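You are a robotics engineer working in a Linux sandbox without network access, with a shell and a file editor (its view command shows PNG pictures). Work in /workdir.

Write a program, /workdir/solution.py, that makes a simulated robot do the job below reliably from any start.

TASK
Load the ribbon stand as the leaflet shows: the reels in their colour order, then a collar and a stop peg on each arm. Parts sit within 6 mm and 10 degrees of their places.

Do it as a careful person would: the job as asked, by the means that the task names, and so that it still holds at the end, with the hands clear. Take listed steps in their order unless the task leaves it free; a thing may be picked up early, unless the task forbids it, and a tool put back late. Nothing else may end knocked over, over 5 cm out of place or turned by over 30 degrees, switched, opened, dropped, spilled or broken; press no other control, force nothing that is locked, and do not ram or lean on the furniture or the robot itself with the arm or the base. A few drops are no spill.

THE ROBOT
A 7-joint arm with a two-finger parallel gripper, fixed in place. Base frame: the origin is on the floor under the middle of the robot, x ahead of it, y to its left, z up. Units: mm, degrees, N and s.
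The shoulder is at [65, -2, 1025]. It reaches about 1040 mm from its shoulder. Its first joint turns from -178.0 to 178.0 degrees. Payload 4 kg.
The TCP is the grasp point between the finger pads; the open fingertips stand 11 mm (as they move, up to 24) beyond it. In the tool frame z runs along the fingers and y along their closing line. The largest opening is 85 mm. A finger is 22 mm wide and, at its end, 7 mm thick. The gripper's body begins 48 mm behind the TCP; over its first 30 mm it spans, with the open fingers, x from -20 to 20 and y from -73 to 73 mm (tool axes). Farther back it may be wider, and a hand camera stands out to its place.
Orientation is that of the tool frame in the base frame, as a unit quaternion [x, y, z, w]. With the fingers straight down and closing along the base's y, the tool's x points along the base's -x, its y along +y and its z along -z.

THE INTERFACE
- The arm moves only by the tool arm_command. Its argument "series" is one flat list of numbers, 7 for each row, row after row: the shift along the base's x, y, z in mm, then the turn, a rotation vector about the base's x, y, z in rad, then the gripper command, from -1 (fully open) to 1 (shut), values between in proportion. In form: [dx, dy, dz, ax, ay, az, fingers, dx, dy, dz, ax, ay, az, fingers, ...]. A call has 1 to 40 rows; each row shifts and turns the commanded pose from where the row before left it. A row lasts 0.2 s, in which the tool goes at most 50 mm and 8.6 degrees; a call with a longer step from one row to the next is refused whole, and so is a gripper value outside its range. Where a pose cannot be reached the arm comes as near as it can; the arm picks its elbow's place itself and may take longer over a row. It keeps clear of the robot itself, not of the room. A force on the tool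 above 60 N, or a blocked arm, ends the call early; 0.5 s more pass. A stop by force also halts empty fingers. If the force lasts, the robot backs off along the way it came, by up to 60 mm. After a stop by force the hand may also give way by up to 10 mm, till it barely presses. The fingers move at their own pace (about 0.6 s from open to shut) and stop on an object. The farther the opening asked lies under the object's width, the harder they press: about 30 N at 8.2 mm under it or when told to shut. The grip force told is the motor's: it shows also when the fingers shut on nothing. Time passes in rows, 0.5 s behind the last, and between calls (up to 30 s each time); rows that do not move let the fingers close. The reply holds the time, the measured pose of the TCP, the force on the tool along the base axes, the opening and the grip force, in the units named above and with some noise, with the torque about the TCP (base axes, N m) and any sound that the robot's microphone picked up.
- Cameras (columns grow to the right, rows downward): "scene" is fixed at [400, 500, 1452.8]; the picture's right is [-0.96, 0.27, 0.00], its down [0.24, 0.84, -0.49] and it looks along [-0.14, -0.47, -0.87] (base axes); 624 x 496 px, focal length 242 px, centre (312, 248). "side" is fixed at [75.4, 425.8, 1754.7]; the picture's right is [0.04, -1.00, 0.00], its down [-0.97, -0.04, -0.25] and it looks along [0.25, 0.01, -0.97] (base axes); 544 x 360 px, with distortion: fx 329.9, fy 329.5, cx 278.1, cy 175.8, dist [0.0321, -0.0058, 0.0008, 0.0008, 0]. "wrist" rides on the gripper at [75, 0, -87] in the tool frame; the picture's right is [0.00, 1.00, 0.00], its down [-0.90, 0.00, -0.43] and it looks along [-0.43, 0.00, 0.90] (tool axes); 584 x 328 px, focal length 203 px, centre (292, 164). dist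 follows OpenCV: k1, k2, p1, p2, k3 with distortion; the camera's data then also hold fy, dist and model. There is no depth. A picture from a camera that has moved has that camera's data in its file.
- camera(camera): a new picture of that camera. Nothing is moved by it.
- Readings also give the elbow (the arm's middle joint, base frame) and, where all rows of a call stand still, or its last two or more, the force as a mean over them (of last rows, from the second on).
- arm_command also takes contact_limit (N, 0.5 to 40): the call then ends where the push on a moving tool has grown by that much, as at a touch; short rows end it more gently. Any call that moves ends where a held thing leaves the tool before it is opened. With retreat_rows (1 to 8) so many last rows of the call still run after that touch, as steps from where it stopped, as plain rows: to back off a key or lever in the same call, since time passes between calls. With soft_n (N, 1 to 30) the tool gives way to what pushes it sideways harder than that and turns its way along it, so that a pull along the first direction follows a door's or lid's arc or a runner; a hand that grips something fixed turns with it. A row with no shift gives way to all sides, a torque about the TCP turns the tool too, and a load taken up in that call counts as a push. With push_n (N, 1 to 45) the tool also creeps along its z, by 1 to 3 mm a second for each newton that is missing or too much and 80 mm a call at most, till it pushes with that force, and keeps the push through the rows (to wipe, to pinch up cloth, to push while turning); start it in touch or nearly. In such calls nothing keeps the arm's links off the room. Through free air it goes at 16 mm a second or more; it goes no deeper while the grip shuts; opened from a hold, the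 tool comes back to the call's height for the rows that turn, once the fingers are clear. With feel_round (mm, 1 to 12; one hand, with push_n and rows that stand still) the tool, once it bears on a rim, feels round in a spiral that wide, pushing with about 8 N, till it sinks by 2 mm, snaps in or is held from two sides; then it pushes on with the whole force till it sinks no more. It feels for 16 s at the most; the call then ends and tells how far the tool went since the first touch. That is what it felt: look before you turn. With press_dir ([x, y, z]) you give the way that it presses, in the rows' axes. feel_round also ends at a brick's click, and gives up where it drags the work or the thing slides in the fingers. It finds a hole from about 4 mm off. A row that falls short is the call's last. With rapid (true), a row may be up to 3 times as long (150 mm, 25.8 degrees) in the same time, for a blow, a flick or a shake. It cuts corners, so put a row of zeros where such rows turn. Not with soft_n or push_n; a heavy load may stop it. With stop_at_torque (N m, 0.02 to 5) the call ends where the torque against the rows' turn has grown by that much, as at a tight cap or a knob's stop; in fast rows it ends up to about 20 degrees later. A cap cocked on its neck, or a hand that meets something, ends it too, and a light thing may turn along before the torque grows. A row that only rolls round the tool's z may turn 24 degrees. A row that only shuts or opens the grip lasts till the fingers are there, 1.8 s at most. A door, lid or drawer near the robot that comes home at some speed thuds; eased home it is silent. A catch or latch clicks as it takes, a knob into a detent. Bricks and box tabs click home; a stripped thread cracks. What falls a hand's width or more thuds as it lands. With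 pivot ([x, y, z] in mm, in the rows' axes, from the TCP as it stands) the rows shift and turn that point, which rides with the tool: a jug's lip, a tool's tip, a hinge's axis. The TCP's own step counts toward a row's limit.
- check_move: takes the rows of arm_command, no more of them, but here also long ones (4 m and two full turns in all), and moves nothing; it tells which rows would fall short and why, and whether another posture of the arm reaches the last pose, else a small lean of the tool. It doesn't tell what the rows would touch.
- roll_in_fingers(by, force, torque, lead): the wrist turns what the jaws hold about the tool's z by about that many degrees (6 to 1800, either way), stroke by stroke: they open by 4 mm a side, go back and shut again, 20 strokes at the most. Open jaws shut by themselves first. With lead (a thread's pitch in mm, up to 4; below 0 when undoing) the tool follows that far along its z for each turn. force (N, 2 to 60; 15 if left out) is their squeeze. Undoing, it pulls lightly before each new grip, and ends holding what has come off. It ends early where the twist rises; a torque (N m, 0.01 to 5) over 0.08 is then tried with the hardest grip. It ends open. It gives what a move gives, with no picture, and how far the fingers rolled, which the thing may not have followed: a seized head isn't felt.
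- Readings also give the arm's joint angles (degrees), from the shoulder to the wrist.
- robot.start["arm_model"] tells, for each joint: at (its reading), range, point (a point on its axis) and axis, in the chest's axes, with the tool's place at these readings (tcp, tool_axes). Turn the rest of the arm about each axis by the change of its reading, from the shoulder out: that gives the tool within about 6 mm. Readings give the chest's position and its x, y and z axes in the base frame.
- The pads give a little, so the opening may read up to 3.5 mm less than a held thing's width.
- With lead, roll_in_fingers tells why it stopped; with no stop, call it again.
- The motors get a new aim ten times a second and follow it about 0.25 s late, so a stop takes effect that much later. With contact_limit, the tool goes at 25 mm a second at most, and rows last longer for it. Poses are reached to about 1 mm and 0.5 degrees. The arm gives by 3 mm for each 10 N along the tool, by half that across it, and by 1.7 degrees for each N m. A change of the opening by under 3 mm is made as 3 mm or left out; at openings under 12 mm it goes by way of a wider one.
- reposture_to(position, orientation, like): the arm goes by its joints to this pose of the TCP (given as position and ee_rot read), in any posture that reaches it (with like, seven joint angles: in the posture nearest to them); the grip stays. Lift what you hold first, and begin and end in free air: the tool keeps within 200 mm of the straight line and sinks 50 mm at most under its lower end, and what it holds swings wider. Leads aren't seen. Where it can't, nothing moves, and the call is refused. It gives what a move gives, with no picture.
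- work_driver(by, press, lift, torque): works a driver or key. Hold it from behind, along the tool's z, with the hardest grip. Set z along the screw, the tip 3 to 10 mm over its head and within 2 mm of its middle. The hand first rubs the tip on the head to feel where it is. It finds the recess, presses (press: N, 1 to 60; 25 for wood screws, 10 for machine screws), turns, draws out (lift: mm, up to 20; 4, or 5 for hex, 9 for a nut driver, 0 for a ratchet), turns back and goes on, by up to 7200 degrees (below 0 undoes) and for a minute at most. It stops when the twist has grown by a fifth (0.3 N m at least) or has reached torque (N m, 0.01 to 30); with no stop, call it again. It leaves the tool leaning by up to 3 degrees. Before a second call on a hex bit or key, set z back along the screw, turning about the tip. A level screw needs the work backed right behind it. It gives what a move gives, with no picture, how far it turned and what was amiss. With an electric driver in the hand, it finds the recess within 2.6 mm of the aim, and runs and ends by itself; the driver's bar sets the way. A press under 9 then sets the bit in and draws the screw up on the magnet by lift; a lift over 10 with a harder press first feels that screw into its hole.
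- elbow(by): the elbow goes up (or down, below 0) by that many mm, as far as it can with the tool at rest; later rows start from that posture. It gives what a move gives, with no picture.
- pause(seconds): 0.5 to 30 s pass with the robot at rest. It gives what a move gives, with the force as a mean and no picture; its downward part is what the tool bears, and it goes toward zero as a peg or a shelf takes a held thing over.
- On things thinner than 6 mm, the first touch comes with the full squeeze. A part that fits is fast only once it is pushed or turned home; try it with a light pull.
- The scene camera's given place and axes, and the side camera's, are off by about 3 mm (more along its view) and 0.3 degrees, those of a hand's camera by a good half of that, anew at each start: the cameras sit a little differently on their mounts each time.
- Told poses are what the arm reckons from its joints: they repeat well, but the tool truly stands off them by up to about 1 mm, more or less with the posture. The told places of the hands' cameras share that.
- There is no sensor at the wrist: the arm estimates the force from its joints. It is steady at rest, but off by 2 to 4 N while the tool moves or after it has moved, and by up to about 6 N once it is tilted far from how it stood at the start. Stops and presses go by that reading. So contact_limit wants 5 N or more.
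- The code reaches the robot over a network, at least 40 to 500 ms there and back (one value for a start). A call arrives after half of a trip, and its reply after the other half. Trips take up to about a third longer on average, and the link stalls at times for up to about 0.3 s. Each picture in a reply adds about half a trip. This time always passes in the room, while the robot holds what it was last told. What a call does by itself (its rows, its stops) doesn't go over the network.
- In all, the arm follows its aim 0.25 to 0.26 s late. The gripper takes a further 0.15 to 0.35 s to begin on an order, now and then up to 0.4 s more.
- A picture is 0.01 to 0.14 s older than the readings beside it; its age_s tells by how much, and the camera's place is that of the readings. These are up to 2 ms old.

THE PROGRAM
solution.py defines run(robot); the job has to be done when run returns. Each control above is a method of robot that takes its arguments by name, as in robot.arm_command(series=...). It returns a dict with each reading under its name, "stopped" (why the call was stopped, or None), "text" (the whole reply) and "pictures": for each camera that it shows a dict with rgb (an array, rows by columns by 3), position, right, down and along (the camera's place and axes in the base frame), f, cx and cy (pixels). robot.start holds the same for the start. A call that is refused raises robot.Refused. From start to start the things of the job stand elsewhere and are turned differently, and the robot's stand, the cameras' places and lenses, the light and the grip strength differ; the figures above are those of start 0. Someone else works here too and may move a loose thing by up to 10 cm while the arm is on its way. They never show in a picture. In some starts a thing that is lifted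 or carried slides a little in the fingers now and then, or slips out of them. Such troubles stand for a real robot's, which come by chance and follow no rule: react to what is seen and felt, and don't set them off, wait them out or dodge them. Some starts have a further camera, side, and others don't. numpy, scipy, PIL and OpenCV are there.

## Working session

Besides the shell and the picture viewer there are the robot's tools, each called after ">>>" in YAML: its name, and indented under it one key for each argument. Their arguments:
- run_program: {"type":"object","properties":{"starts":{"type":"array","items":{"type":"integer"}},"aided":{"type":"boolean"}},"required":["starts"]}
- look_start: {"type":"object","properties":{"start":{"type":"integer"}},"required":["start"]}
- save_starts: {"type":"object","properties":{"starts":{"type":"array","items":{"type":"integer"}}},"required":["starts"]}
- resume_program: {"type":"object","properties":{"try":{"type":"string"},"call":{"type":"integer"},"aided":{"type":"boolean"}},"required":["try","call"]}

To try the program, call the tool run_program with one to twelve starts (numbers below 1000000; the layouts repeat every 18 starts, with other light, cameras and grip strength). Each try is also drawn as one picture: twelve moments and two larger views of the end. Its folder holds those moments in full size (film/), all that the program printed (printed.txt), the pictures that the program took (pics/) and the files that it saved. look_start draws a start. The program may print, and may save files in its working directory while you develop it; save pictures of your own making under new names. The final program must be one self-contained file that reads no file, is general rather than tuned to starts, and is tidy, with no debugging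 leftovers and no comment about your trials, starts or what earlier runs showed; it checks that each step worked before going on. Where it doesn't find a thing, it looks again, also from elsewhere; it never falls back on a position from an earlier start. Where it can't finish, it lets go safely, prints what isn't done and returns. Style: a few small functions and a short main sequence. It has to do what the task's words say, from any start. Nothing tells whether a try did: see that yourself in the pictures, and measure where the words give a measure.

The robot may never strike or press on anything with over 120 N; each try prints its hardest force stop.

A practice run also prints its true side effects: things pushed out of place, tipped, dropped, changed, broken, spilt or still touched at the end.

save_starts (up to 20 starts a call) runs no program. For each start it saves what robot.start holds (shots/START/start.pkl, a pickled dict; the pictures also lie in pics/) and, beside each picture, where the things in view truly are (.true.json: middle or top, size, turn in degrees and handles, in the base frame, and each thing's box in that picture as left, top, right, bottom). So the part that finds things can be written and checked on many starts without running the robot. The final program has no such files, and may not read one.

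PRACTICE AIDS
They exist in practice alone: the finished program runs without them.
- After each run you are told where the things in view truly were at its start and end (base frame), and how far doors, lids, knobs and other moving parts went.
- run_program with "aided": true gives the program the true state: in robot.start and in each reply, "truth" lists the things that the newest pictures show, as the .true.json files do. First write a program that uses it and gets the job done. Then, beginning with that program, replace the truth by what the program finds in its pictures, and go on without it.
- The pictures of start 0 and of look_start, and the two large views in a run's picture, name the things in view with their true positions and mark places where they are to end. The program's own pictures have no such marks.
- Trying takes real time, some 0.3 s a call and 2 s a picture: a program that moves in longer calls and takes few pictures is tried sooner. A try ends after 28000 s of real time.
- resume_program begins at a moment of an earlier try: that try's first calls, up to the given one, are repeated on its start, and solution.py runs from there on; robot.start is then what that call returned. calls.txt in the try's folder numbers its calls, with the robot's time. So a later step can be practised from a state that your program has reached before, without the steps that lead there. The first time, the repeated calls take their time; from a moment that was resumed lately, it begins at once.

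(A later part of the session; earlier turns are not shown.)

```bash
cd /workdir; ls runs/010_start0; grep -v picture runs/010_start0/log.txt | cut -c1-210 | head -60; grep -c . runs/010_start0/log.txt; grep RETRY runs/010_start0/log.txt | cut -c1-200
```

```text
calls.txt
film
film.png
log.txt
pics
printed.txt
solution.py
stand.pkl
[2 6s] rod [450.7 504.2 846.6]
[4 8s] rod [451.4 505.2 846.2]
[6 13s]   adjust 2 [[368.62, 590.73, 849.02], [535.23, 423.6, 849.01]] rms 0.00
[8 14s]   adjust 4 [[368.62, 590.66, 849.2], [535.25, 423.55, 849.18]] rms 0.02
[10 16s]   adjust 5 [[368.66, 590.64, 849.29], [535.36, 423.61, 849.27]] rms 0.02
[12 19s]   adjust 6 [[369.32, 589.33, 848.51], [535.96, 422.2, 848.5]] rms 0.02
[14 20s]   adjust 7 [[368.17, 589.5, 847.61], [534.77, 422.29, 847.65]] rms 0.07
[16 22s]   adjust 8 [[368.13, 589.5, 847.65], [534.75, 422.31, 847.69]] rms 0.07
[18 31s]   adjust 10 [[368.99, 590.31, 846.83], [535.77, 423.15, 846.95]] rms 0.07
[20 32s]   adjust 11 [[368.94, 590.26, 846.82], [535.68, 423.06, 846.88]] rms 0.09
[22 34s]   adjust 12 [[369.02, 590.33, 846.68], [535.78, 423.08, 846.66]] rms 0.10
[24 38s]   adjust 13 [[369.0, 590.3, 846.69], [535.79, 423.04, 846.73]] rms 0.12
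[26 39s]   adjust 14 [[368.94, 590.07, 846.96], [535.64, 423.12, 846.91]] rms 0.15
[28 41s]   adjust 15 [[368.93, 590.08, 846.94], [535.68, 423.14, 846.9]] rms 0.14
[28 41s] stand [368.93, 590.08, 846.94] [535.68, 423.14, 846.9] table 730.12 mount [-1.29, -0.38, 2.19, -0.04, 0.12, -0.01]
[29 42s] OVERLOOK 0
[31 46s]   on_rod ('blue', -1, 15) False
[32 47s]   spot blue eye 467 [-211.9 -164.5   31. ] ax 136/0 m0.61 err [-2.3  0.1 -1.9]
[35 51s]   spot blue eye 271 [-210.6 -164.5   31. ] ax 136/0 m0.34 err [-1.   0.1 -1.9]
[37 53s]   spot blue eye 192 [-210.2 -164.6   31. ] ax 135/0 m0.28 err [-0.6  0.  -1.9]
[38 54s]   close_in (array([-210.2, -164.6,   38. ]), array([135.2,   0. , 180. ]))
[40 58s]     guarded: short by [ 0.3  0.1 -0.4]
[43 63s]   picked blue [ 0.2 -0.   6.4] [-1.  0.  0.] w 57.6
[46 66s]   in hand (array([1.5, 0. , 6.9]), np.float64(-1.3)) was [ 0.2 -0.   6.4] true (array([0.3, 0.7, 5.4]), 90) w 57.6
[55 73s]     arm_command STOP stopped in row 19: the force on the tool changed by as much as was asked; the commanded pose now lie  [0.7, 2.9, -6.5] w 57.6
[55 78s]     guarded: short by [-42.7  -0.1  -1.3]
[57 80s]   in hand (array([2. , 0. , 6.1]), np.float64(-1.0)) was [1.5 0.  6.9] true (array([ 0.8, -0.3,  4.5]), 88) w 57.6
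[60 88s]     guarded: short by [-4.1 -0.2 -0.5]
[60 88s]   release at [-26.9  -1.8 115.4] [3.2, -4.0, 0.3]
[62 90s]     MOVE SHORT [-3.4  2.3  1. ] [55.2, 38.8, 6.3, 79.6, -2.2, 46.8, -94.6]
[63 92s] OVERLOOK 0
[66 98s]   on_rod ('red', 1, 15) False
[67 99s]   spot red eye 468 [ 153.  -164.5   31. ] ax 135/0 m0.52 err [-1.5  1.  -1.9]
[70 105s]   spot red eye 273 [ 152.3 -164.6   31. ] ax 135/0 m0.54 err [-2.3  0.9 -1.9]
[72 106s]   spot red eye 192 [ 152.7 -164.9   31. ] ax 135/0 m0.39 err [-1.8  0.6 -1.9]
[73 107s]   close_in (array([ 152.7, -164.9,   38. ]), array([ -44.9,    0. , -180. ]))
[75 112s]     guarded: short by [-0.4  0.2 -0.3]
[78 116s]   picked red [ 0.4 -0.   6.6] [ 1.  0. -0.] w 57.6
[81 119s]   in hand (array([ 0.7, -0. ,  6.1]), np.float64(-0.7)) was [ 0.4 -0.   6.6] true (array([2.7, 0.5, 4.8]), 90) w 57.6
[84 127s]     guarded: short by [5.3 0.3 0. ]
[84 127s]   release at [ 29.6  -1.3 115.9] [-3.7, 5.5, -0.4]
[86 130s]     MOVE SHORT [ 3.6 -3.6 -1.3] [54.1, 40.2, -2.6, 77.1, 5.2, 48.4, 76.0]
[87 132s] OVERLOOK 0
[90 138s]   on_rod ('pink', -1, 41) False
[91 139s]   spot pink eye 467 [ 210.9 -164.7   31. ] ax 135/0 m0.32 err [-1.6  0.8 -1.9]
[94 146s]   spot pink eye 272 [ 210.3 -164.5   31. ] ax 134/0 m0.42 err [-2.2  1.1 -1.9]
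[96 148s]   spot pink eye 192 [ 211.2 -164.6   31. ] ax 135/0 m0.76 err [-1.3  0.9 -1.9]
[97 149s]   close_in (array([ 211.2, -164.6,   38. ]), array([134.5,   0. , 180. ]))
[99 153s]     guarded: short by [ 0.1  0.  -0.6]
[102 159s]   picked pink [0.1 0.  6.4] [-1.  0. -0.] w 57.6
[105 164s]   in hand (array([0.3, 0. , 6.4]), np.float64(-1.6)) was [0.1 0.  6.4] true (array([-0.9, -0.5,  5. ]), 90) w 57.6
[108 172s]     guarded: short by [-3.2 -0.  -0.8]
[108 172s]   release at [-53.7  -1.7 115.4] [4.4, -2.3, -3.8]
[111 176s] OVERLOOK 0
[114 182s]   on_rod ('yellow', 1, 41) False
[115 183s]   spot yellow eye 466 [-153.4 -164.5   31. ] ax 135/0 m0.77 err [-1.8  0.1 -1.9]
[118 191s]   spot yellow eye 272 [-152.9 -164.4   31. ] ax 135/0 m0.95 err [-1.3  0.2 -1.9]
[120 192s]   spot yellow eye 192 [-152.4 -165.    31. ] ax 136/0 m0.77 err [-0.7 -0.4 -1.9]
[121 194s]   close_in (array([-152.4, -165. ,   38. ]), array([ -43.9,    0. , -180. ]))
[123 198s]     guarded: short by [-0.2 -0.5 -0.6]
552
[223 351s] RETRY the collar did not go on at [-230.1 -107.4   85.7] w 53.2
[272 418s] RETRY the collar did not go on at [-234.7 -106.4   85.1] w 53.6
[328 498s] RETRY the collar did not go on at [-232.2 -109.6   84. ] w 53.6
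[385 568s] RETRY the collar did not go on at [-236.7 -106.6   84.6] w 53.6
[429 630s] RETRY the collar did not go on at [-235.2 -106.6   85.9] w 53.6
[478 700s] RETRY the collar did not go on at [-237.6 -108.8   83. ] w 53.6
[516 751s] RETRY the collar did not go on at [-247.1 -102.3   85.7] w 53.6
[590 856s] RETRY the collar did not go on at [ 228.5 -107.9   85.5] w 53.2
[641 921s] RETRY the collar did not go on at [ 233.8 -110.1   83.8] w 53.6
[687 987s] RETRY the collar did not go on at [ 216.9 -112.6   85.6] w 53.6
[807 1206s] RETRY the peg was laid down for another grasp at [219.6 -90.6  83.8] w 27.6
[824 1237s] RETRY the peg is not in the fingers at [223.3 -94.5  25.5] w 0.0
```

```bash
cd /workdir; grep -v picture runs/010_start0/log.txt | cut -c1-190 | awk -F'[][ ]' '($2>=195 && $2<=225) || $2>=735' | grep -v 'OVERLOOK\|on_rod\|pegged'; grep "in hand" runs/010_start0/log.txt | cut -c1-150 | sed -n 5,30p
```

```text
[197 320s]   picked collar [-6.2  0.   6.7] [-1.  0. -0.] w 39.3
[200 322s]   in hand (array([-9. , -0. ,  8.1]), np.float64(-0.4)) was [-6.2  0.   6.7] true (array([-6.2, -0.6,  3.6]), 90) w 39.3
[203 325s]     arm_command STOP stopped in row 7: the force on the tool changed by as much as was asked; the commanded pose now lies  [1.1, -1.0, -1.9] w 39.3
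[203 327s]     guarded: short by [-37.3  -0.1  -2.3]
[205 328s]   in hand (array([-9. , -0. ,  8.9]), np.float64(0.4)) was [-9.  -0.   8.1] true (array([-6.1, -0.5,  3.9]), 90) w 39.3
[209 331s]     arm_command STOP stopped in row 6: the force on the tool changed by as much as was asked; the commanded pose now lies  [1.2, 0.1, 0.2] w 39.3
[209 333s]     guarded: short by [-40.6  -0.6   0.5]
[211 334s]   in hand (array([-8.8, -0. ,  8.2]), np.float64(-0.1)) was [-9.  -0.   8.9] true (array([-6.7, -0.1,  4. ]), 91) w 39.3
[215 337s]     arm_command STOP stopped in row 6: the force on the tool changed by as much as was asked; the commanded pose now lies  [2.2, -0.4, -0.5] w 39.3
[215 339s]     guarded: short by [-40.8   0.    0.4]
[216 340s]   SET DOWN
[221 345s]     arm_command STOP stopped in row 12: the force on the tool changed by as much as was asked; the commanded pose now lie  [0.0, 0.6, 2.5] w 39.3
[221 348s]     guarded: short by [0.1 0.1 6. ]
[221 348s]   release at [-228.7  -91.9   27.9] [0.0, 0.6, 2.5]
[223 351s] RETRY the collar did not go on at [-230.1 -107.4   85.7] w 53.2
[741 1082s]     guarded: short by [ 7.  -0.6  0.6]
[742 1082s]     MOVE SHORT [ 5.3 -4.2  0. ] [63.7, 48.1, -2.3, 71.0, 9.4, 47.1, 64.2]
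[748 1093s]   spot peg eye 467 [-297.9 -109.1    7. ] ax 97/0 m0.40 err [-3.  -0.4  0.1] | [  88.7 -233.9    7. ] ax 108/0 m0.47 err [-1.3  0.6  0.1]
[751 1102s]   spot peg eye 244 [-296.8 -108.5    7. ] ax 97/0 m0.43 err [-1.9  0.2  0.1] | [-439.  -131.9    7. ] ax -116/0 m0.87 err [-144.1  -23.2    0.1]
[753 1104s]   spot peg eye 187 [-297.1 -108.8    7. ] ax 97/0 m0.29 err [-2.2 -0.1  0.1] | [-464.5  -13.5    7. ] ax -78/0 m0.86 err [-169.5   95.2    0.1]
[754 1105s]   close_in (array([-304.4, -114.4,   26.2]), array([ -82.5,    0. , -135. ]))
[756 1110s]     guarded: short by [-1.5 -1.4  1. ]
[760 1116s]   picked peg [-7.7  0.  17.3] [0.7 0.  0.7] w 14.0
[760 1116s]   insert [-7.7  0.  17.3] [0.7 0.  0.7]
[764 1130s]     peg in hand (array([ 3.4,  0.7, 28.6]), 0) tcp [-130.2  -12.   185.4]
[773 1137s]     peg in hand (array([ 2.1,  0.3, 28.5]), 0) tcp [-130.2  -12.9  164.6]
[774 1142s]     guarded: short by [ 0.7  0.2 -0.7]
[775 1142s]     peg in hand (array([ 2.9,  0.3, 28.1]), 0) tcp [-129.7  -12.2  143.9]
[775 1142s]   release at [-129.7  -12.2  143.9] [0.7, 2.2, 1.9]
[782 1153s]     guarded: short by [-0.1 -0.4  3.7]
[783 1154s]     MOVE SHORT [-0.2  0.1 -4. ] [20.6, 41.3, -2.5, 90.1, -60.3, 47.0, -69.6]
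[788 1162s]   spot peg eye 467 [  88.6 -234.1    7. ] ax 107/0 m0.39 err [-1.4  0.4  0.1]
[791 1170s]   spot peg eye 259 [  88.9 -234.2    7. ] ax 107/0 m0.30 err [-1.1  0.3  0.1]
[793 1172s]   spot peg eye 179 [  88.8 -234.1    7. ] ax 108/0 m0.31 err [-1.2  0.4  0.1]
[794 1173s]   close_in (array([  88.8, -234.1,   25. ]), array([ 107.8,    0. , -180. ]))
[796 1178s]     guarded: short by [0.1 0.7 2.5]
[800 1184s]   picked peg [ 0.6  0.  17. ] [-1. -0.  0.] w 13.7
[800 1184s]   SET DOWN
[801 1184s]     peg in hand (array([-13.6,   0.4,  16.4]), 90) tcp [  89.2 -109.8  117.2]
[805 1200s]     arm_command STOP stopped in row 12: the force on the tool changed by as much as was asked; the commanded pose now lie  [0.9, -0.8, 1.0] w 13.7
[805 1204s]     guarded: short by [-0.2 -0.4  5.9]
[805 1204s]   release at [219.5 -90.   24. ] [0.9, -0.8, 1.0]
[807 1206s] RETRY the peg was laid down for another grasp at [219.6 -90.6  83.8] w 27.6
[813 1216s]    NEW PLACE stop peg [210.5 -80.    6.9] -87.0 90
[814 1218s]   spot peg eye 467 [217.1 -90.2   7. ] ax 5/0 m0.89 err [-2.  -0.5  0.1]
[817 1227s]   spot peg eye 244 [218.  -89.8   7. ] ax 3/0 m0.28 err [-1.1 -0.2  0.1]
[819 1228s]   spot peg eye 187 [218.5 -89.7   7. ] ax 2/0 m0.30 err [-0.6 -0.1  0.1] | [ 297.2 -109.     7. ] ax 16/0 m1.36 err [ 78.  -19.4   0.1] | [ 227.  -170.4    7. ] ax 1/0 m1.62 err 
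[820 1230s]   close_in (array([224.8, -96.4,  26.2]), array([-178.,    0., -135.]))
[822 1235s]     guarded: short by [ 0.7 -0.   1.1]
[824 1237s] RETRY the peg is not in the fingers at [223.3 -94.5  25.5] w 0.0
[830 1246s]    NEW PLACE stop peg [145.4 -50.2   6.9] -93.0 90
[831 1248s]   spot peg eye 467 [153.6 -58.5   7. ] ax -3/0 m0.40 err [-1.4  0.4  0.1] | [38.3 11.5  7. ] ax 32/0 m1.69 err [-116.8   70.5    0.1]
[834 1253s]   spot peg eye 244 [154.1 -58.8   7. ] ax -2/0 m0.55 err [-0.9  0.1  0.1]
[836 1255s]   spot peg eye 188 [155.8 -58.1   7. ] ax -5/0 m0.32 err [0.7 0.9 0.1] | [ 7.8 56.4  7. ] ax 134/0 m1.80 err [ 114.7   46.5 -106.9]
[837 1256s]   close_in (array([162.8, -64. ,  26.2]), array([ 175.3,    0. , -135. ]))
[839 1261s]     guarded: short by [-0.2  0.8  1. ]
[843 1266s]   picked peg [-8.9 -0.  16.6] [ 0.7 -0.   0.7] w 14.0
[843 1266s]   insert [-8.9 -0.  16.6] [ 0.7 -0.   0.7]
[847 1280s]     peg in hand (array([-0.7,  0.2, 25.2]), 1) tcp [130.7 -13.2 184.2]
[856 1287s]     peg in hand (array([ 0.5,  0.1, 25.2]), 1) tcp [130.3 -12.3 164. ]
[857 1292s]     guarded: short by [ 0.3  0.3 -0.4]
[858 1292s]     peg in hand (array([ 0.5,  0.4, 24.9]), 1) tcp [131.1 -12.5 142.9]
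[858 1292s]   release at [131.1 -12.5 142.9] [-2.6, -0.9, 2.6]
[865 1304s]     guarded: short by [-0.5  0.3  3.9]
[869 1313s] END cpu 31
[869 1313s]     narrow ribbon reel [ 29.5  -0.7 107.9] 90
[869 1313s]     narrow ribbon reel [ 55.6   0.  107.9] 90
[869 1313s]     narrow ribbon reel [ 81.1   0.  107.9] 90
[869 1313s]     narrow ribbon reel [-26.4   0.1 107.9] 90
[869 1313s]     narrow ribbon reel [-52.5  -0.6 107.9] 90
[869 1313s]     narrow ribbon reel [-78.7   0.1 107.9] 90
[869 1313s]     wooden collar [101.6  -0.7 107.9] 90
[869 1313s]     stop peg [120.   -0.7 113.9] 5
[869 1313s]     wooden collar [-98.5   0.1 107.9] 90
[869 1313s]     stop peg [-116.2    0.8  113.9] 5
[129 208s]   in hand (array([-0.4,  0. ,  6.1]), np.float64(-1.5)) was [0.2 0.  6.1] true (array([ 1.1, -0. ,  4.2]), 90) w 58.0
[152 246s]   in hand (array([ 1.1, -0. ,  6.1]), np.float64(-1.7)) was [ 0.1 -0.   6.2] true (array([-0.8,  0.3,  4.6]), 90) w 57.6
[175 283s]   in hand (array([ 0.8, -0. ,  7. ]), np.float64(-0.7)) was [0.1 0.  7.3] true (array([3.2, 0.4, 5. ]), 90) w 57.6
[200 322s]   in hand (array([-9. , -0. ,  8.1]), np.float64(-0.4)) was [-6.2  0.   6.7] true (array([-6.2, -0.6,  3.6]), 90) w 39.3
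[205 328s]   in hand (array([-9. , -0. ,  8.9]), np.float64(0.4)) was [-9.  -0.   8.1] true (array([-6.1, -0.5,  3.9]), 90) w 39.3
[211 334s]   in hand (array([-8.8, -0. ,  8.2]), np.float64(-0.1)) was [-9.  -0.   8.9] true (array([-6.7, -0.1,  4. ]), 91) w 39.3
[244 385s]   in hand (array([-11.6,   0. ,  13.9]), np.float64(-0.1)) was [-6.2 -0.   6.3] true (array([-8.4, -0.4,  8.6]), 90) w 39.3
[249 390s]   in hand (array([-11.8,  -0. ,  14.2]), np.float64(0.3)) was [-11.6   0.   13.9] true (array([-9. , -0.2,  8.3]), 90) w 39.3
[259 400s]   in hand (array([-11. ,   0. ,  13.6]), np.float64(-0.1)) was [-11.8  -0.   14.2] true (array([-7.9,  0.2,  8.2]), 90) w 39.3
[305 468s]   in hand (array([-11.3,   0. ,  14. ]), np.float64(0.5)) was [-5.7 -0.   6.9] true (array([-7.8,  0.2,  8.5]), 90) w 39.6
[313 477s]   in hand (array([-10.4,  -0. ,  14.5]), np.float64(2.6)) was [-11.3   0.   14. ] true (array([-7.7,  0.4,  9.2]), 88) w 39.6
[317 482s]   in hand (array([-9.9,  0. , 13.2]), np.float64(1.9)) was [-10.4  -0.   14.5] true (array([-7.6,  0.7,  8.6]), 90) w 39.6
[349 529s]   in hand (array([-10.8,  -0. ,  13.6]), np.float64(-0.3)) was [-5.3  0.   6.3] true (array([-8., -0.,  8.]), 90) w 39.3
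[360 539s]   in hand (array([-9.8, -0. , 13.7]), np.float64(0.5)) was [-10.8  -0.   13.6] true (array([-6.9, -0.3,  8.8]), 89) w 39.3
[371 549s]   in hand (array([-10. ,  -0. ,  13.3]), np.float64(0.7)) was [-9.8 -0.  13.7] true (array([-7.4, -0.4,  8. ]), 89) w 39.3
[406 602s]   in hand (array([-10.7,  -0. ,  13.5]), np.float64(-0.3)) was [-5.5  0.   6.6] true (array([-7.7, -0.6,  8.3]), 90) w 39.6
[411 608s]   in hand (array([-9.8, -0. , 13.9]), np.float64(-0.2)) was [-10.7  -0.   13.5] true (array([-6.9, -0.2,  8.6]), 90) w 39.6
[419 615s]   in hand (array([-10.3,   0. ,  14.1]), np.float64(0.4)) was [-9.8 -0.  13.9] true (array([-7.2,  0. ,  8.8]), 89) w 39.6
[454 670s]   in hand (array([-12.1,  -0. ,  13.5]), np.float64(-0.1)) was [-6.4 -0.   6. ] true (array([-8.9,  0. ,  7.5]), 90) w 39.6
[459 675s]   in hand (array([-11.3,  -0. ,  13.7]), np.float64(2.4)) was [-12.1  -0.   13.5] true (array([-8.4, -0.1,  8.5]), 88) w 39.6
[465 682s]   in hand (array([-11.4,  -0. ,  12.7]), np.float64(5.1)) was [-11.3  -0.   13.7] true (array([-8.1,  0.5,  8. ]), 88) w 39.6
[499 729s]   in hand (array([-12. ,  -0. ,  14.1]), np.float64(-1.4)) was [-7.  -0.   7.8] true (array([-10. ,  -0.5,  10.1]), 90) w 40.0
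[503 734s]   in hand (array([-11.3,   0. ,  14.9]), np.float64(9.1)) was [-12.   -0.   14.1] true (array([-8.4, -0.3,  9.9]), 80) w 40.0
[508 739s]   in hand None was [-11.3   0.   14.9] true (array([-9.4, -0.6, 10.4]), 86) w 39.6
[537 785s]   in hand (array([-9.3, -0. , 13.2]), np.float64(-1.6)) was [-5.9  0.   6.9] true (array([-7.5, -0.4,  8.3]), 90) w 40.0
[565 826s]   in hand (array([-8.6, -0. ,  9.7]), np.float64(-1.4)) was [-5.8  0.   6.9] true (array([-3.1,  0.3,  4.9]), 90) w 39.3
```

```bash
cd /workdir && cat build.sh && cat dev/base.py dev/vis.py
```

```text
#!/bin/bash
cd /workdir; cat dev/base.py dev/vis.py dev/parts.py dev/job.py > solution.py
[ "$1" = clean ] || cat dev/dbg.py >> solution.py
python3 -c "import solution"
from itertools import chain, combinations, product

import cv2
import numpy as np
from scipy.ndimage import map_coordinates
from scipy.optimize import least_squares
from scipy.spatial.transform import Rotation

UP = np.array([0.0, 0.0, 1.0])
LENS = np.array([75.0, 0.0, -87.0])     # the wrist camera in the tool frame
OPEN = 85.2


def unit(v):
    return v / np.linalg.norm(v, axis=-1, keepdims=True)


def level(heading):
    return np.array([np.cos(np.radians(heading)), np.sin(np.radians(heading)), 0.0])


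def bearing(v):
    return np.degrees(np.arctan2(v[1], v[0]))


def wrap(angle):
    return (angle + 180) % 360 - 180


def attitude(heading, pitch=0.0, roll=0.0):
    """Fingers down and the camera facing `heading`; `pitch` tips the fingers that way, `roll` to its left."""
    return Rotation.from_euler("ZXY", [heading, roll, 180 - pitch], degrees=True)


def turn_between(one, other):
    return np.degrees((one * other.inv()).magnitude())


class Retry(Exception):
    """A step did not work; it is begun again from a new look."""


class Arm:
    def __init__(self, robot):
        self.robot, self.state, self.opening = robot, robot.start, OPEN
        self.shoulder = np.array(robot.start["chest position"]) + robot.start["arm_model"]["point"][0] * np.array([1, 1, 0])

    @property
    def position(self):
        return np.array(self.state["position"], float)

    @property
    def rotation(self):
        return Rotation.from_quat(self.state["ee_rot"])

    def move(self, position, rotation=None, step=35.0, touch=None):
        """Moves straight. With `touch` (N) it stops at a contact; any other stop is trouble."""
        shift = position - self.position
        turn = np.zeros(3) if rotation is None else (rotation * self.rotation.inv()).as_rotvec()
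        count = int(max(np.linalg.norm(shift) / step, np.linalg.norm(turn) / 0.12)) + 1
        rows = [[*(shift / count), *(turn / count), 1 - 2 * self.opening / OPEN]] * count
        guard = {"contact_limit": touch} if touch else {}
        for i in range(0, count, 40):
            self.state = self.robot.arm_command(series=np.ravel(rows[i:i + 40]).tolist(), **guard)
            if self.state["stopped"] and touch:
                return
            if self.state["stopped"]:
                raise Retry(self.state["stopped"])

    def settle(self, position, rotation, within):
        for _ in range(8):
            self.move(position, rotation)
            if np.linalg.norm(self.position - position) < within:
                return

    def grip(self, opening):
        self.opening = opening
        self.state = self.robot.arm_command(series=[0.0] * 6 + [1 - 2 * opening / OPEN])

    def back_off(self, distance):
        self.move(self.position - self.rotation.apply([0, 0, distance]), step=20)

    def look(self):
        return View(self.robot.camera(camera="wrist")["pictures"]["wrist"])

    def posture(self, position, rotation):
        """Joint angles for a pose with the elbow up, or None if it is not well within reach."""
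        model = self.robot.start["arm_model"]
        wrist = position - rotation.apply([0, 0, 310]) - self.shoulder
        if not 280 < np.linalg.norm(wrist) < 722:
            return None
        joints = list(zip(model["at"], np.array(model["axis"]), np.array(model["point"])))
        tool = np.vstack([model["tcp"], model["tcp"] + 300 * np.array(model["tool_axes"])])
        goal = position - self.robot.start["chest position"] + np.vstack([np.zeros(3), 300 * rotation.as_matrix().T])

        def miss(angles):
            points = tool
            for angle, (at, axis, point) in reversed(list(zip(np.insert(angles, 2, 0), joints))):
                points = (points - point) @ cv2.Rodrigues(np.radians(at - angle) * axis)[0] + point
            return (points - goal).ravel()

        roll = wrap(180 - bearing(wrist) + bearing(rotation.apply([-1, 0, 0])))
        found = least_squares(miss, [bearing(wrist), 30, 70, 0, 80, roll], max_nfev=30)
        angles = wrap(np.insert(found.x, 2, 0))
        low, high = np.transpose(model["range"])
        return angles if found.cost < 1 and np.all((angles > low + 6) & (angles < high - 6)) else None

    def swing(self, position, rotation):
        """Goes by the joints, so that the elbow stays up and the wrist turns the way that is free."""
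        like = self.posture(position, rotation)
        if like is None:
            raise Retry("out of reach")
        self.state = self.robot.reposture_to(position=position.tolist(), orientation=rotation.as_quat().tolist(), like=like.tolist())
        if self.state["stopped"]:
            raise Retry(self.state["stopped"])


# Ranges of hue and saturation for each colour. Each further range widens the ones before it.
COLOURS = {
    "red": [(348, 372, 0.5, 1)], "pink": [(312, 348, 0.15, 0.75)], "purple": [(262, 305, 0.3, 1)],
    "blue": [(205, 235, 0.35, 1)], "green": [(105, 165, 0.3, 1)],
    "yellow": [(39, 64, 0.7, 1), (46, 64, 0.45, 1), (50, 66, 0.2, 1)],
    "pale": [(39, 66, 0.17, 0.45), (37, 66, 0.12, 0.5), (35, 66, 0.12, 0.55), (32, 66, 0.12, 0.45)],
    "brown": [(12, 35, 0.35, 1)],
}
ROD_END, ROD_RADIUS, ROD_HEIGHT, HOLE_AT, HOLE_RISE = 136.0, 8.0, 110.0, 118.0, 6.8
LEFT, RIGHT = 1, -1
FLAT = np.eye(3)[:2]


class View:
    """One picture of the wrist camera, with the hand's pose at that moment."""
    white = None                # colour of the grey table
    mount = np.zeros(6)         # how the camera sits off its told place: mm and degrees

    def __init__(self, picture):
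        self.picture = picture
        rgb = picture["rgb"].astype(np.float32)
        if View.white is None:
            light = rgb[rgb.sum(2) > np.percentile(rgb.sum(2), 60)]
            View.white = np.median(light / light[:, 1:2], axis=0)
        self.rgb = rgb / View.white
        self.hsv = cv2.split(cv2.cvtColor(cv2.GaussianBlur(self.rgb, (0, 0), 0.7), cv2.COLOR_RGB2HSV))
        self.told = Rotation.from_matrix(np.transpose([picture[k] for k in ("right", "down", "along")]))
        self.middle = np.array([picture["cx"], picture["cy"]])
        self.place()

    def place(self):
        self.eye = self.picture["position"] + self.told.apply(View.mount[:3])
        self.axes = (self.told * Rotation.from_rotvec(View.mount[3:], degrees=True)).as_matrix()
        return self

    def project(self, points):
        seen = (points - self.eye) @ self.axes
        return self.middle + self.picture["f"] * seen[..., :2] / np.maximum(seen[..., 2:], 1)

    def onto(self, pixels, height):
        """Where the pixels' rays meet a level plane."""
        rays = np.insert(pixels - self.middle, 2, self.picture["f"], axis=-1) @ self.axes.T
        return self.eye + rays * (height - self.eye[2]) / np.minimum(rays[..., 2:], -1)

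    def sample(self, image, points):
        pixels = np.atleast_2d(self.project(points).astype(np.float32) - 0.5)
        return map_coordinates(image, [pixels[..., 1], pixels[..., 0]], order=1, cval=np.nan)

    def edges(self, pixels, ways):
        """How far along each way the strongest edge near each pixel lies."""
        steps = np.arange(-4, 4.1, 0.25)
        line = pixels[:, None] + steps[:, None] * ways[:, None] - 0.5
        colours = cv2.remap(self.rgb, line.astype(np.float32), None, cv2.INTER_CUBIC, borderMode=cv2.BORDER_REPLICATE)
        weights = (np.linalg.norm(colours[:, 4:] - colours[:, :-4], axis=2) + 0.1) ** 4 * np.exp(-steps[2:-2] ** 2 / 4)
        return (pixels * ways).sum(1) + weights @ steps[2:-2] / weights.sum(1)

    def masks(self, colour):
        hue, saturation, value = self.hsv
        ranges = [((hue - a) % 360 < b - a) & (saturation > c) & (saturation <= d) for a, b, c, d in COLOURS[colour]]
        return np.uint8(np.logical_or.accumulate(ranges) & (saturation * value > 17))

    def outlines(self, colour):
        """For each width of the colour's range, the outlines of its patches."""
        found = [cv2.findContours(cv2.medianBlur(mask, 3), cv2.RETR_EXTERNAL, cv2.CHAIN_APPROX_NONE)[0]
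                 for mask in self.masks(colour)]
        return [[outline[:, 0] + 0.5 for outline in outlines if len(outline) >= 10] for outlines in found]


def spot_rod(view):
    """The rod's two ends, from two pale bars in line with a brown post between them."""
    drop = 400.0
    bars = [view.onto(o, view.eye[2] - drop)[:, :2].astype(np.float32) for o in view.outlines("pale")[1] if len(o) > 40]
    best, ends = 0, None
    for one, other in combinations(bars, 2):
        middle, (length, width), angle = cv2.minAreaRect(np.vstack([one, other]))
        if width > length:
            length, width, angle = width, length, angle + 90
        areas = np.array([cv2.contourArea(one), cv2.contourArea(other)])
        if not 9 * width < length < 30 * width or areas.min() < 0.17 * length * width or length < best:
            continue
        line = np.append(middle, view.eye[2] - drop) + np.outer(np.linspace(-0.5, 0.5, 41), level(angle)) * length
        if np.nansum(view.sample(np.float32(view.masks("brown")[0]), line[17:24])) > 2:
            best, ends = length, view.eye + (line[[0, -1]] - view.eye) * 2 * ROD_END / length
    return ends


def spot_hole(view, near, slack):
    """The pixel of the dark peg hole within `slack` mm of where it is expected."""
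    x, y = np.mgrid[-20:20:0.4, -20:20:0.4]
    points = near + np.dstack([x, y, 0 * x])
    patch = view.sample(view.rgb[..., 0], points)
    rise = unit(view.eye - near)[2]
    if np.isnan(patch).any() or rise < 0.5:
        return None
    spots = cv2.GaussianBlur(patch, (0, 0), 4) - cv2.morphologyEx(patch, cv2.MORPH_CLOSE, np.ones((31, 31)))
    i = np.where(np.hypot(x, y) < slack, spots, np.inf).argmin()
    around = np.hypot(x - x.flat[i], y - y.flat[i])
    dark, wood = patch[around < 2].min(), np.percentile(patch[around < 9], 85)
    weight = np.clip(((wood + dark) / 2 - patch) / (wood - dark), 0, 0.3) * (around < 5.5)
    if dark > 0.6 * wood or not 20 < 0.16 * (weight > 0).sum() < 70:
        return None
    return view.project((points * weight[..., None]).sum((0, 1)) / weight.sum())


def adjust(holes, sightings, top=None):
    """Fits both holes and the camera's seat on its mount to all sightings of the holes."""
    def errors(x):
        View.mount, holes = x[:6], x[6:].reshape(2, 3)
        seen = [(view.place().project(holes[i]) - pixel) / 0.25 for view, i, pixel in sightings]
        shape = [np.linalg.norm(holes[0] - holes[1]) - 2 * HOLE_AT, holes[0, 2] - holes[1, 2],
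                 0 if top is None else 2 * (holes[:, 2].mean() - top)]
        return np.concatenate([*seen, x[:3] / 2, x[3:6] / 0.2, np.array(shape) / 0.4, (holes.ravel() - start) / 20])

    start = holes.ravel()
    fit = least_squares(errors, np.r_[View.mount, start], loss="soft_l1", x_scale="jac")
    View.mount = fit.x[:6]
    return fit.x[6:].reshape(2, 3)
```

```bash
cd /workdir && cat dev/parts.py dev/dbg.py
```

```text
# Each part is round about its axis: (radius, place along the axis) of its rims.
SHAPES = {"collar": [(20, -7), (20, 7)], "peg": [(5, -11), (7, -8), (7, 8), (5, 11), (3, 35), (2, 37)]}
REEL_SHAPE = [(29, -13), (29, 13)]
WAYS = np.array([level(a)[:2] for a in np.arange(0, 360, 10)])


class Stand:
    """The stand's frame: to the left along the rod, ahead (away from the robot), above the table."""

    def __init__(self, holes):
        self.holes = {LEFT: holes[0], RIGHT: holes[1]}
        self.left = unit((holes[0] - holes[1]) * [1, 1, 0])
        self.ahead = np.cross(self.left, UP)
        self.foot = holes.mean(0) - UP * (ROD_HEIGHT + HOLE_RISE)
        self.table = self.foot[2]

    def at(self, left, ahead, height):
        return self.foot + left * self.left + ahead * self.ahead + height * UP

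    def local(self, points):
        return (points - self.foot) @ np.array([self.left, self.ahead, UP]).T


class Part:
    """A reel (named by its colour), collar or peg. A peg's axis runs from its head's centre to its tip."""

    def __init__(self, kind, centre, axis):
        self.kind, self.centre, self.axis, self.misfit = kind, centre, axis, 0.0
        self.shape = np.array(SHAPES.get(kind, REEL_SHAPE), float)
        self.radius, self.half = self.shape[:, 0].max(), -self.shape[0, 1]

    def rims(self):
        across = unit(np.cross(self.axis, [0.5, 0.5, 0.7]))
        circle = WAYS @ np.array([across, np.cross(self.axis, across)])
        return np.vstack([self.centre + along * self.axis + radius * circle for radius, along in self.shape])


def fit(view, part, slides, turn, outline=None, sharp=True):
    """Slides and turns the part till its silhouette lies on the outline, then on the picture's edges."""
    def moved(x):
        return Part(part.kind, part.centre + x[:-1] @ slides, Rotation.from_rotvec(x[-1] * turn / 30).apply(part.axis))

    def extremes(x):
        pixels = view.project(moved(x).rims())
        return pixels[(pixels @ WAYS.T).argmax(0)]

    def solve(x, reach):
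        return least_squares(lambda y: np.r_[(extremes(y) * WAYS).sum(1) - reach, y / 200], x,
                             loss="soft_l1", f_scale=0.5, diff_step=1e-3, ftol=1e-3, max_nfev=25)

    x, misfit = np.full(len(slides) + 1, 1.0), 0.0
    if outline is not None:
        found = solve(x, (outline @ WAYS.T).max(0) + 0.5)
        x, misfit = found.x, np.abs(found.fun).mean()
    for _ in range(3 * sharp):
        x = solve(x, view.edges(extremes(x), WAYS)).x
    part = moved(x)
    part.misfit = misfit
    return part


def spot_rings(view, stand, kind):
    """The reels or collars of that kind that stand on edge or lie flat, each fitted both ways."""
    model, rings = Part(kind, UP, UP), []
    for outline in chain(*view.outlines("pale" if kind == "collar" else kind)):
        rim = view.onto(outline, stand.table + model.radius)
        if not 0.5 < cv2.contourArea(cv2.convexHull(rim[:, :2].astype(np.float32))) / (4 * model.radius * model.half) < 5:
            continue
        poses = [(level(a), model.radius + 2) for a in (0, 60, 120)] + [(UP, model.half)]
        ring = min((fit(view, Part(kind, view.onto(outline.mean(0), stand.table + height), axis), FLAT, UP, outline, False)
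                    for axis, height in poses), key=lambda ring: ring.misfit)
        rings.append(fit(view, ring, FLAT, UP, outline))
    return [ring for ring in rings if ring.misfit < 2]


def spot_pegs(view, stand):
    """The pegs that lie on the table: a dark spot with a narrow yellowish streak beside it."""
    pixel = (view.eye[2] - stand.table) / view.picture["f"]
    value = cv2.GaussianBlur(view.hsv[2], (0, 0), 3.5 / pixel)
    table = np.percentile(value, 70)
    streak = cv2.GaussianBlur(view.rgb @ np.float32([1, 0.5, -1]), (0, 0), 1 / pixel) / table
    spots = np.argwhere((value == cv2.erode(value, np.ones((7, 7)))) & (value < 0.7 * table))[:, ::-1] + 0.5
    ways = np.c_[WAYS, np.zeros(len(WAYS))]
    pegs = []
    for head in view.onto(spots, stand.table + 7):
        contrast = np.median(view.sample(value, head + 20 * ways)) / view.sample(value, head)[0]
        shafts = head + np.array([18, 24, 30])[:, None, None] * ways
        flanks = [view.sample(streak, shafts + side * np.cross(ways, UP)) for side in (-8, 8)]
        score = np.nan_to_num(view.sample(streak, shafts) - np.maximum(*flanks), nan=-1).min(0)
        if contrast > 1.4 and score.max() > 0.08:
            pegs.append(fit(view, Part("peg", head, ways[score.argmax()]), FLAT, UP))
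            pegs[-1].misfit = 0.2 / score.max()
            pegs[-1].dbg=(contrast,score.max())
    return pegs


def spot(view, stand, kind):
    """The loose parts of that kind in the picture, best first, without what is on the rod or on the leaflet."""
    rod = view.project(np.array([stand.at(left, 0, ROD_HEIGHT + up) for left in np.arange(-ROD_END, ROD_END, 3) for up in (0, 15)]))
    margin = 14 * view.picture["f"] / (view.eye[2] - stand.table)
    parts = []
    for part in sorted(spot_pegs(view, stand) if kind == "peg" else spot_rings(view, stand, kind), key=lambda p: p.misfit):
        left, ahead, _ = stand.local(part.centre)
        if (abs(left) < 470 and -330 < ahead < 130 and np.linalg.norm(rod - view.project(part.centre), axis=1).min() > margin
                and all(np.linalg.norm(part.centre - other.centre) > part.radius for other in parts)):
            parts.append(part)
    return parts


# ---------------------------------------------------------------- development logging
import time as _time, pickle as _pickle, traceback as _tb
np.set_printoptions(precision=1, suppress=True, linewidth=200)
_S = dict(f=None, n=0, truth=None, stand=None, arm=None, prev={})
def _log(*a):
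    if _S['f'] is None: _S['f'] = open('log.txt', 'w')
    t = _S['arm'].state['t'] if _S['arm'] else 0
    print(f'[{_S["n"]} {t:.0f}s]', *a, file=_S['f'], flush=True)
def _true(kind):
    out = []
    for t in _S['truth'] or []:
        if {'peg': 'stop peg', 'collar': 'wooden collar'}.get(kind, 'narrow ribbon reel') == t['name']: out.append(t)
    return out
def _near(kind, p):
    T = _true(kind)
    return min(T, key=lambda t: np.linalg.norm(t['centre'] - p)) if T else None
class _Robot:
    def __init__(s, r): s.r = r; s.start = r.start; s.Refused = r.Refused
    def __getattr__(s, name):
        def call(**kw):
            _S['n'] += 1
            try: out = getattr(s.r, name)(**kw)
            except s.Refused as e: _log('REFUSED', name, e); raise
            if name == 'camera':
                _S['truth'] = out.get('truth'); _log('   picture')
                for t in _S['truth'] or []:
                    k = (t['name'], tuple(t['centre']))
                    if k not in _S['prev'] and _S['stand'] and _S['prev'] and t['centre'][2] < 800 and any(w in t['name'] for w in ('reel', 'collar', 'peg')) and _S['arm'].opening > 0 \
                            and all(np.linalg.norm(np.subtract(c, t['centre'])) > 2.5 for n, c in _S['prev'] if n == t['name']):
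                        _log('   NEW PLACE', t['name'], _S['stand'].local(np.array(t['centre'])), t['yaw'], t['tilt'])
                    _S['prev'][k] = 1
            else:
                extra = [x[:160] for x in out['text'].split('\n') if x.split(':')[0] not in out and x.strip()]
                if out['stopped'] or extra: _log('   ', name, 'STOP' if out['stopped'] else '', (out['stopped'] or '')[:100], extra if not out['stopped'] else '', out['ft_force'], 'w', out['width'])
                if out['elbow'][2] < 1100: _log('   LOW ELBOW', out['elbow'], out['joint angles'])
            return out
        return call
def _wrap(name, after=None, before=None):
    f = globals()[name]
    def g(*a, **k):
        if before: before(*a)
        r = f(*a, **k)
        if after: after(r, *a)
        return r
    globals()[name] = g
def _st(r, arm):
    _S['stand'] = r; _log('stand', r.holes[1].round(2).tolist(), r.holes[-1].round(2).tolist(), 'table %.2f' % r.table, 'mount', View.mount.round(2).tolist())
    _pickle.dump(dict(holes=r.holes, mount=View.mount, white=View.white), open('stand.pkl', 'wb'))
_wrap('measure_stand', _st, lambda arm: _S.update(arm=arm))
def _adj(r, holes, S):
    _S['res'] = [(i, np.round(v.place().project(r[i]) - p, 2).tolist()) for v, i, p in S]
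    _log('  adjust', len(S), r.round(2).tolist(), 'rms %.2f' % np.sqrt(np.mean([np.square(e) for i, e in _S['res']] or [0])))
_wrap('adjust', _adj)
_wrap('spot_rod', lambda r, v: _log('rod', r if r is None else r.mean(0)))
def _sp(r, view, stand, kind):
    o = []
    for p in r:
        t = _near(kind, p.centre); e = ''
        if t:
            c = np.array(t['centre']) - (13 * level(t['yaw'] + 90) if kind == 'peg' else 0); e = f' err {stand.local(p.centre) - stand.local(c)}'
        o.append(f'{stand.local(p.centre)} ax {bearing(p.axis):.0f}/{p.axis[2]:.0f} m{p.misfit:.2f}{e}')
    _log('  spot', kind, 'eye %.0f' % stand.local(view.eye)[2], ' | '.join(o))
_wrap('spot', _sp)
def _tool(arm, kind):
    t = _near(kind, arm.position)
    return None if t is None else (arm.rotation.inv().apply(t['centre'] - arm.position), t['tilt'])
_wrap('ring_in_hand', lambda r, arm, held: _log('  in hand', r and (r.centre, np.degrees(np.arctan(-r.axis[2] / r.axis[0])).round(1)), 'was', held.centre, 'true', _tool(arm, held.kind), 'w', arm.state['width']))
_wrap('pick', lambda r, arm, *a: _log('  picked', r.kind, r.centre, r.axis, 'w', arm.state['width']))
_wrap('close_in', lambda r, arm, stand, *a: _log('  close_in', r and (stand.local(r[1]), r[2].as_euler('ZXY', degrees=True))))
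_wrap('release', None, lambda arm, by: _log('  release at', _S['stand'].local(arm.position), arm.state['ft_force']))
_wrap('set_down', None, lambda *a: _log('  SET DOWN'))
_wrap('insert', None, lambda arm, stand, held, side: _log('  insert', held.centre, held.axis))
_wrap('recover', None, lambda arm, stand, trouble: _log('RETRY', trouble, 'at', stand.local(arm.position), 'w', arm.state['width']))
_wrap('overlook', None, lambda arm, stand, attempt: _log('OVERLOOK', attempt))
_wrap('on_rod', lambda r, v, st, *a: _log('  on_rod', a, r))
_wrap('pegged', lambda r, v, st, *a: _log('  pegged', a, r))
_move = Arm.move
def _mv(s, position, rotation=None, step=35.0, touch=None):
    p0 = s.position
    _move(s, position, rotation, step, touch)
    if touch and _S['stand']: _log('    guarded: short by', _S['stand'].local(s.position) - _S['stand'].local(position))
    elif np.linalg.norm(s.position - position) > 4: _log('    MOVE SHORT', s.position - position, s.state['joint angles'])
Arm.move = _mv
_look = Arm.look
def _lk(s):
    v = _look(s)
    if s.opening == 0 and 4 < s.state['width'] < 20: _log('    peg in hand', _tool(s, 'peg'), 'tcp', _S['stand'].local(s.position))
    return v
Arm.look = _lk
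_run = run
def run(robot):
    t0 = _time.process_time()
    try: _run(_Robot(robot))
    except Exception: _log(_tb.format_exc()); print('CRASH', _tb.format_exc()[-300:])
    _log('END cpu %.0f' % (_time.process_time() - t0))
    for t in _S['truth'] or []: _log('   ', t['name'], _S['stand'].local(np.array(t['centre'])), t['tilt'])
```

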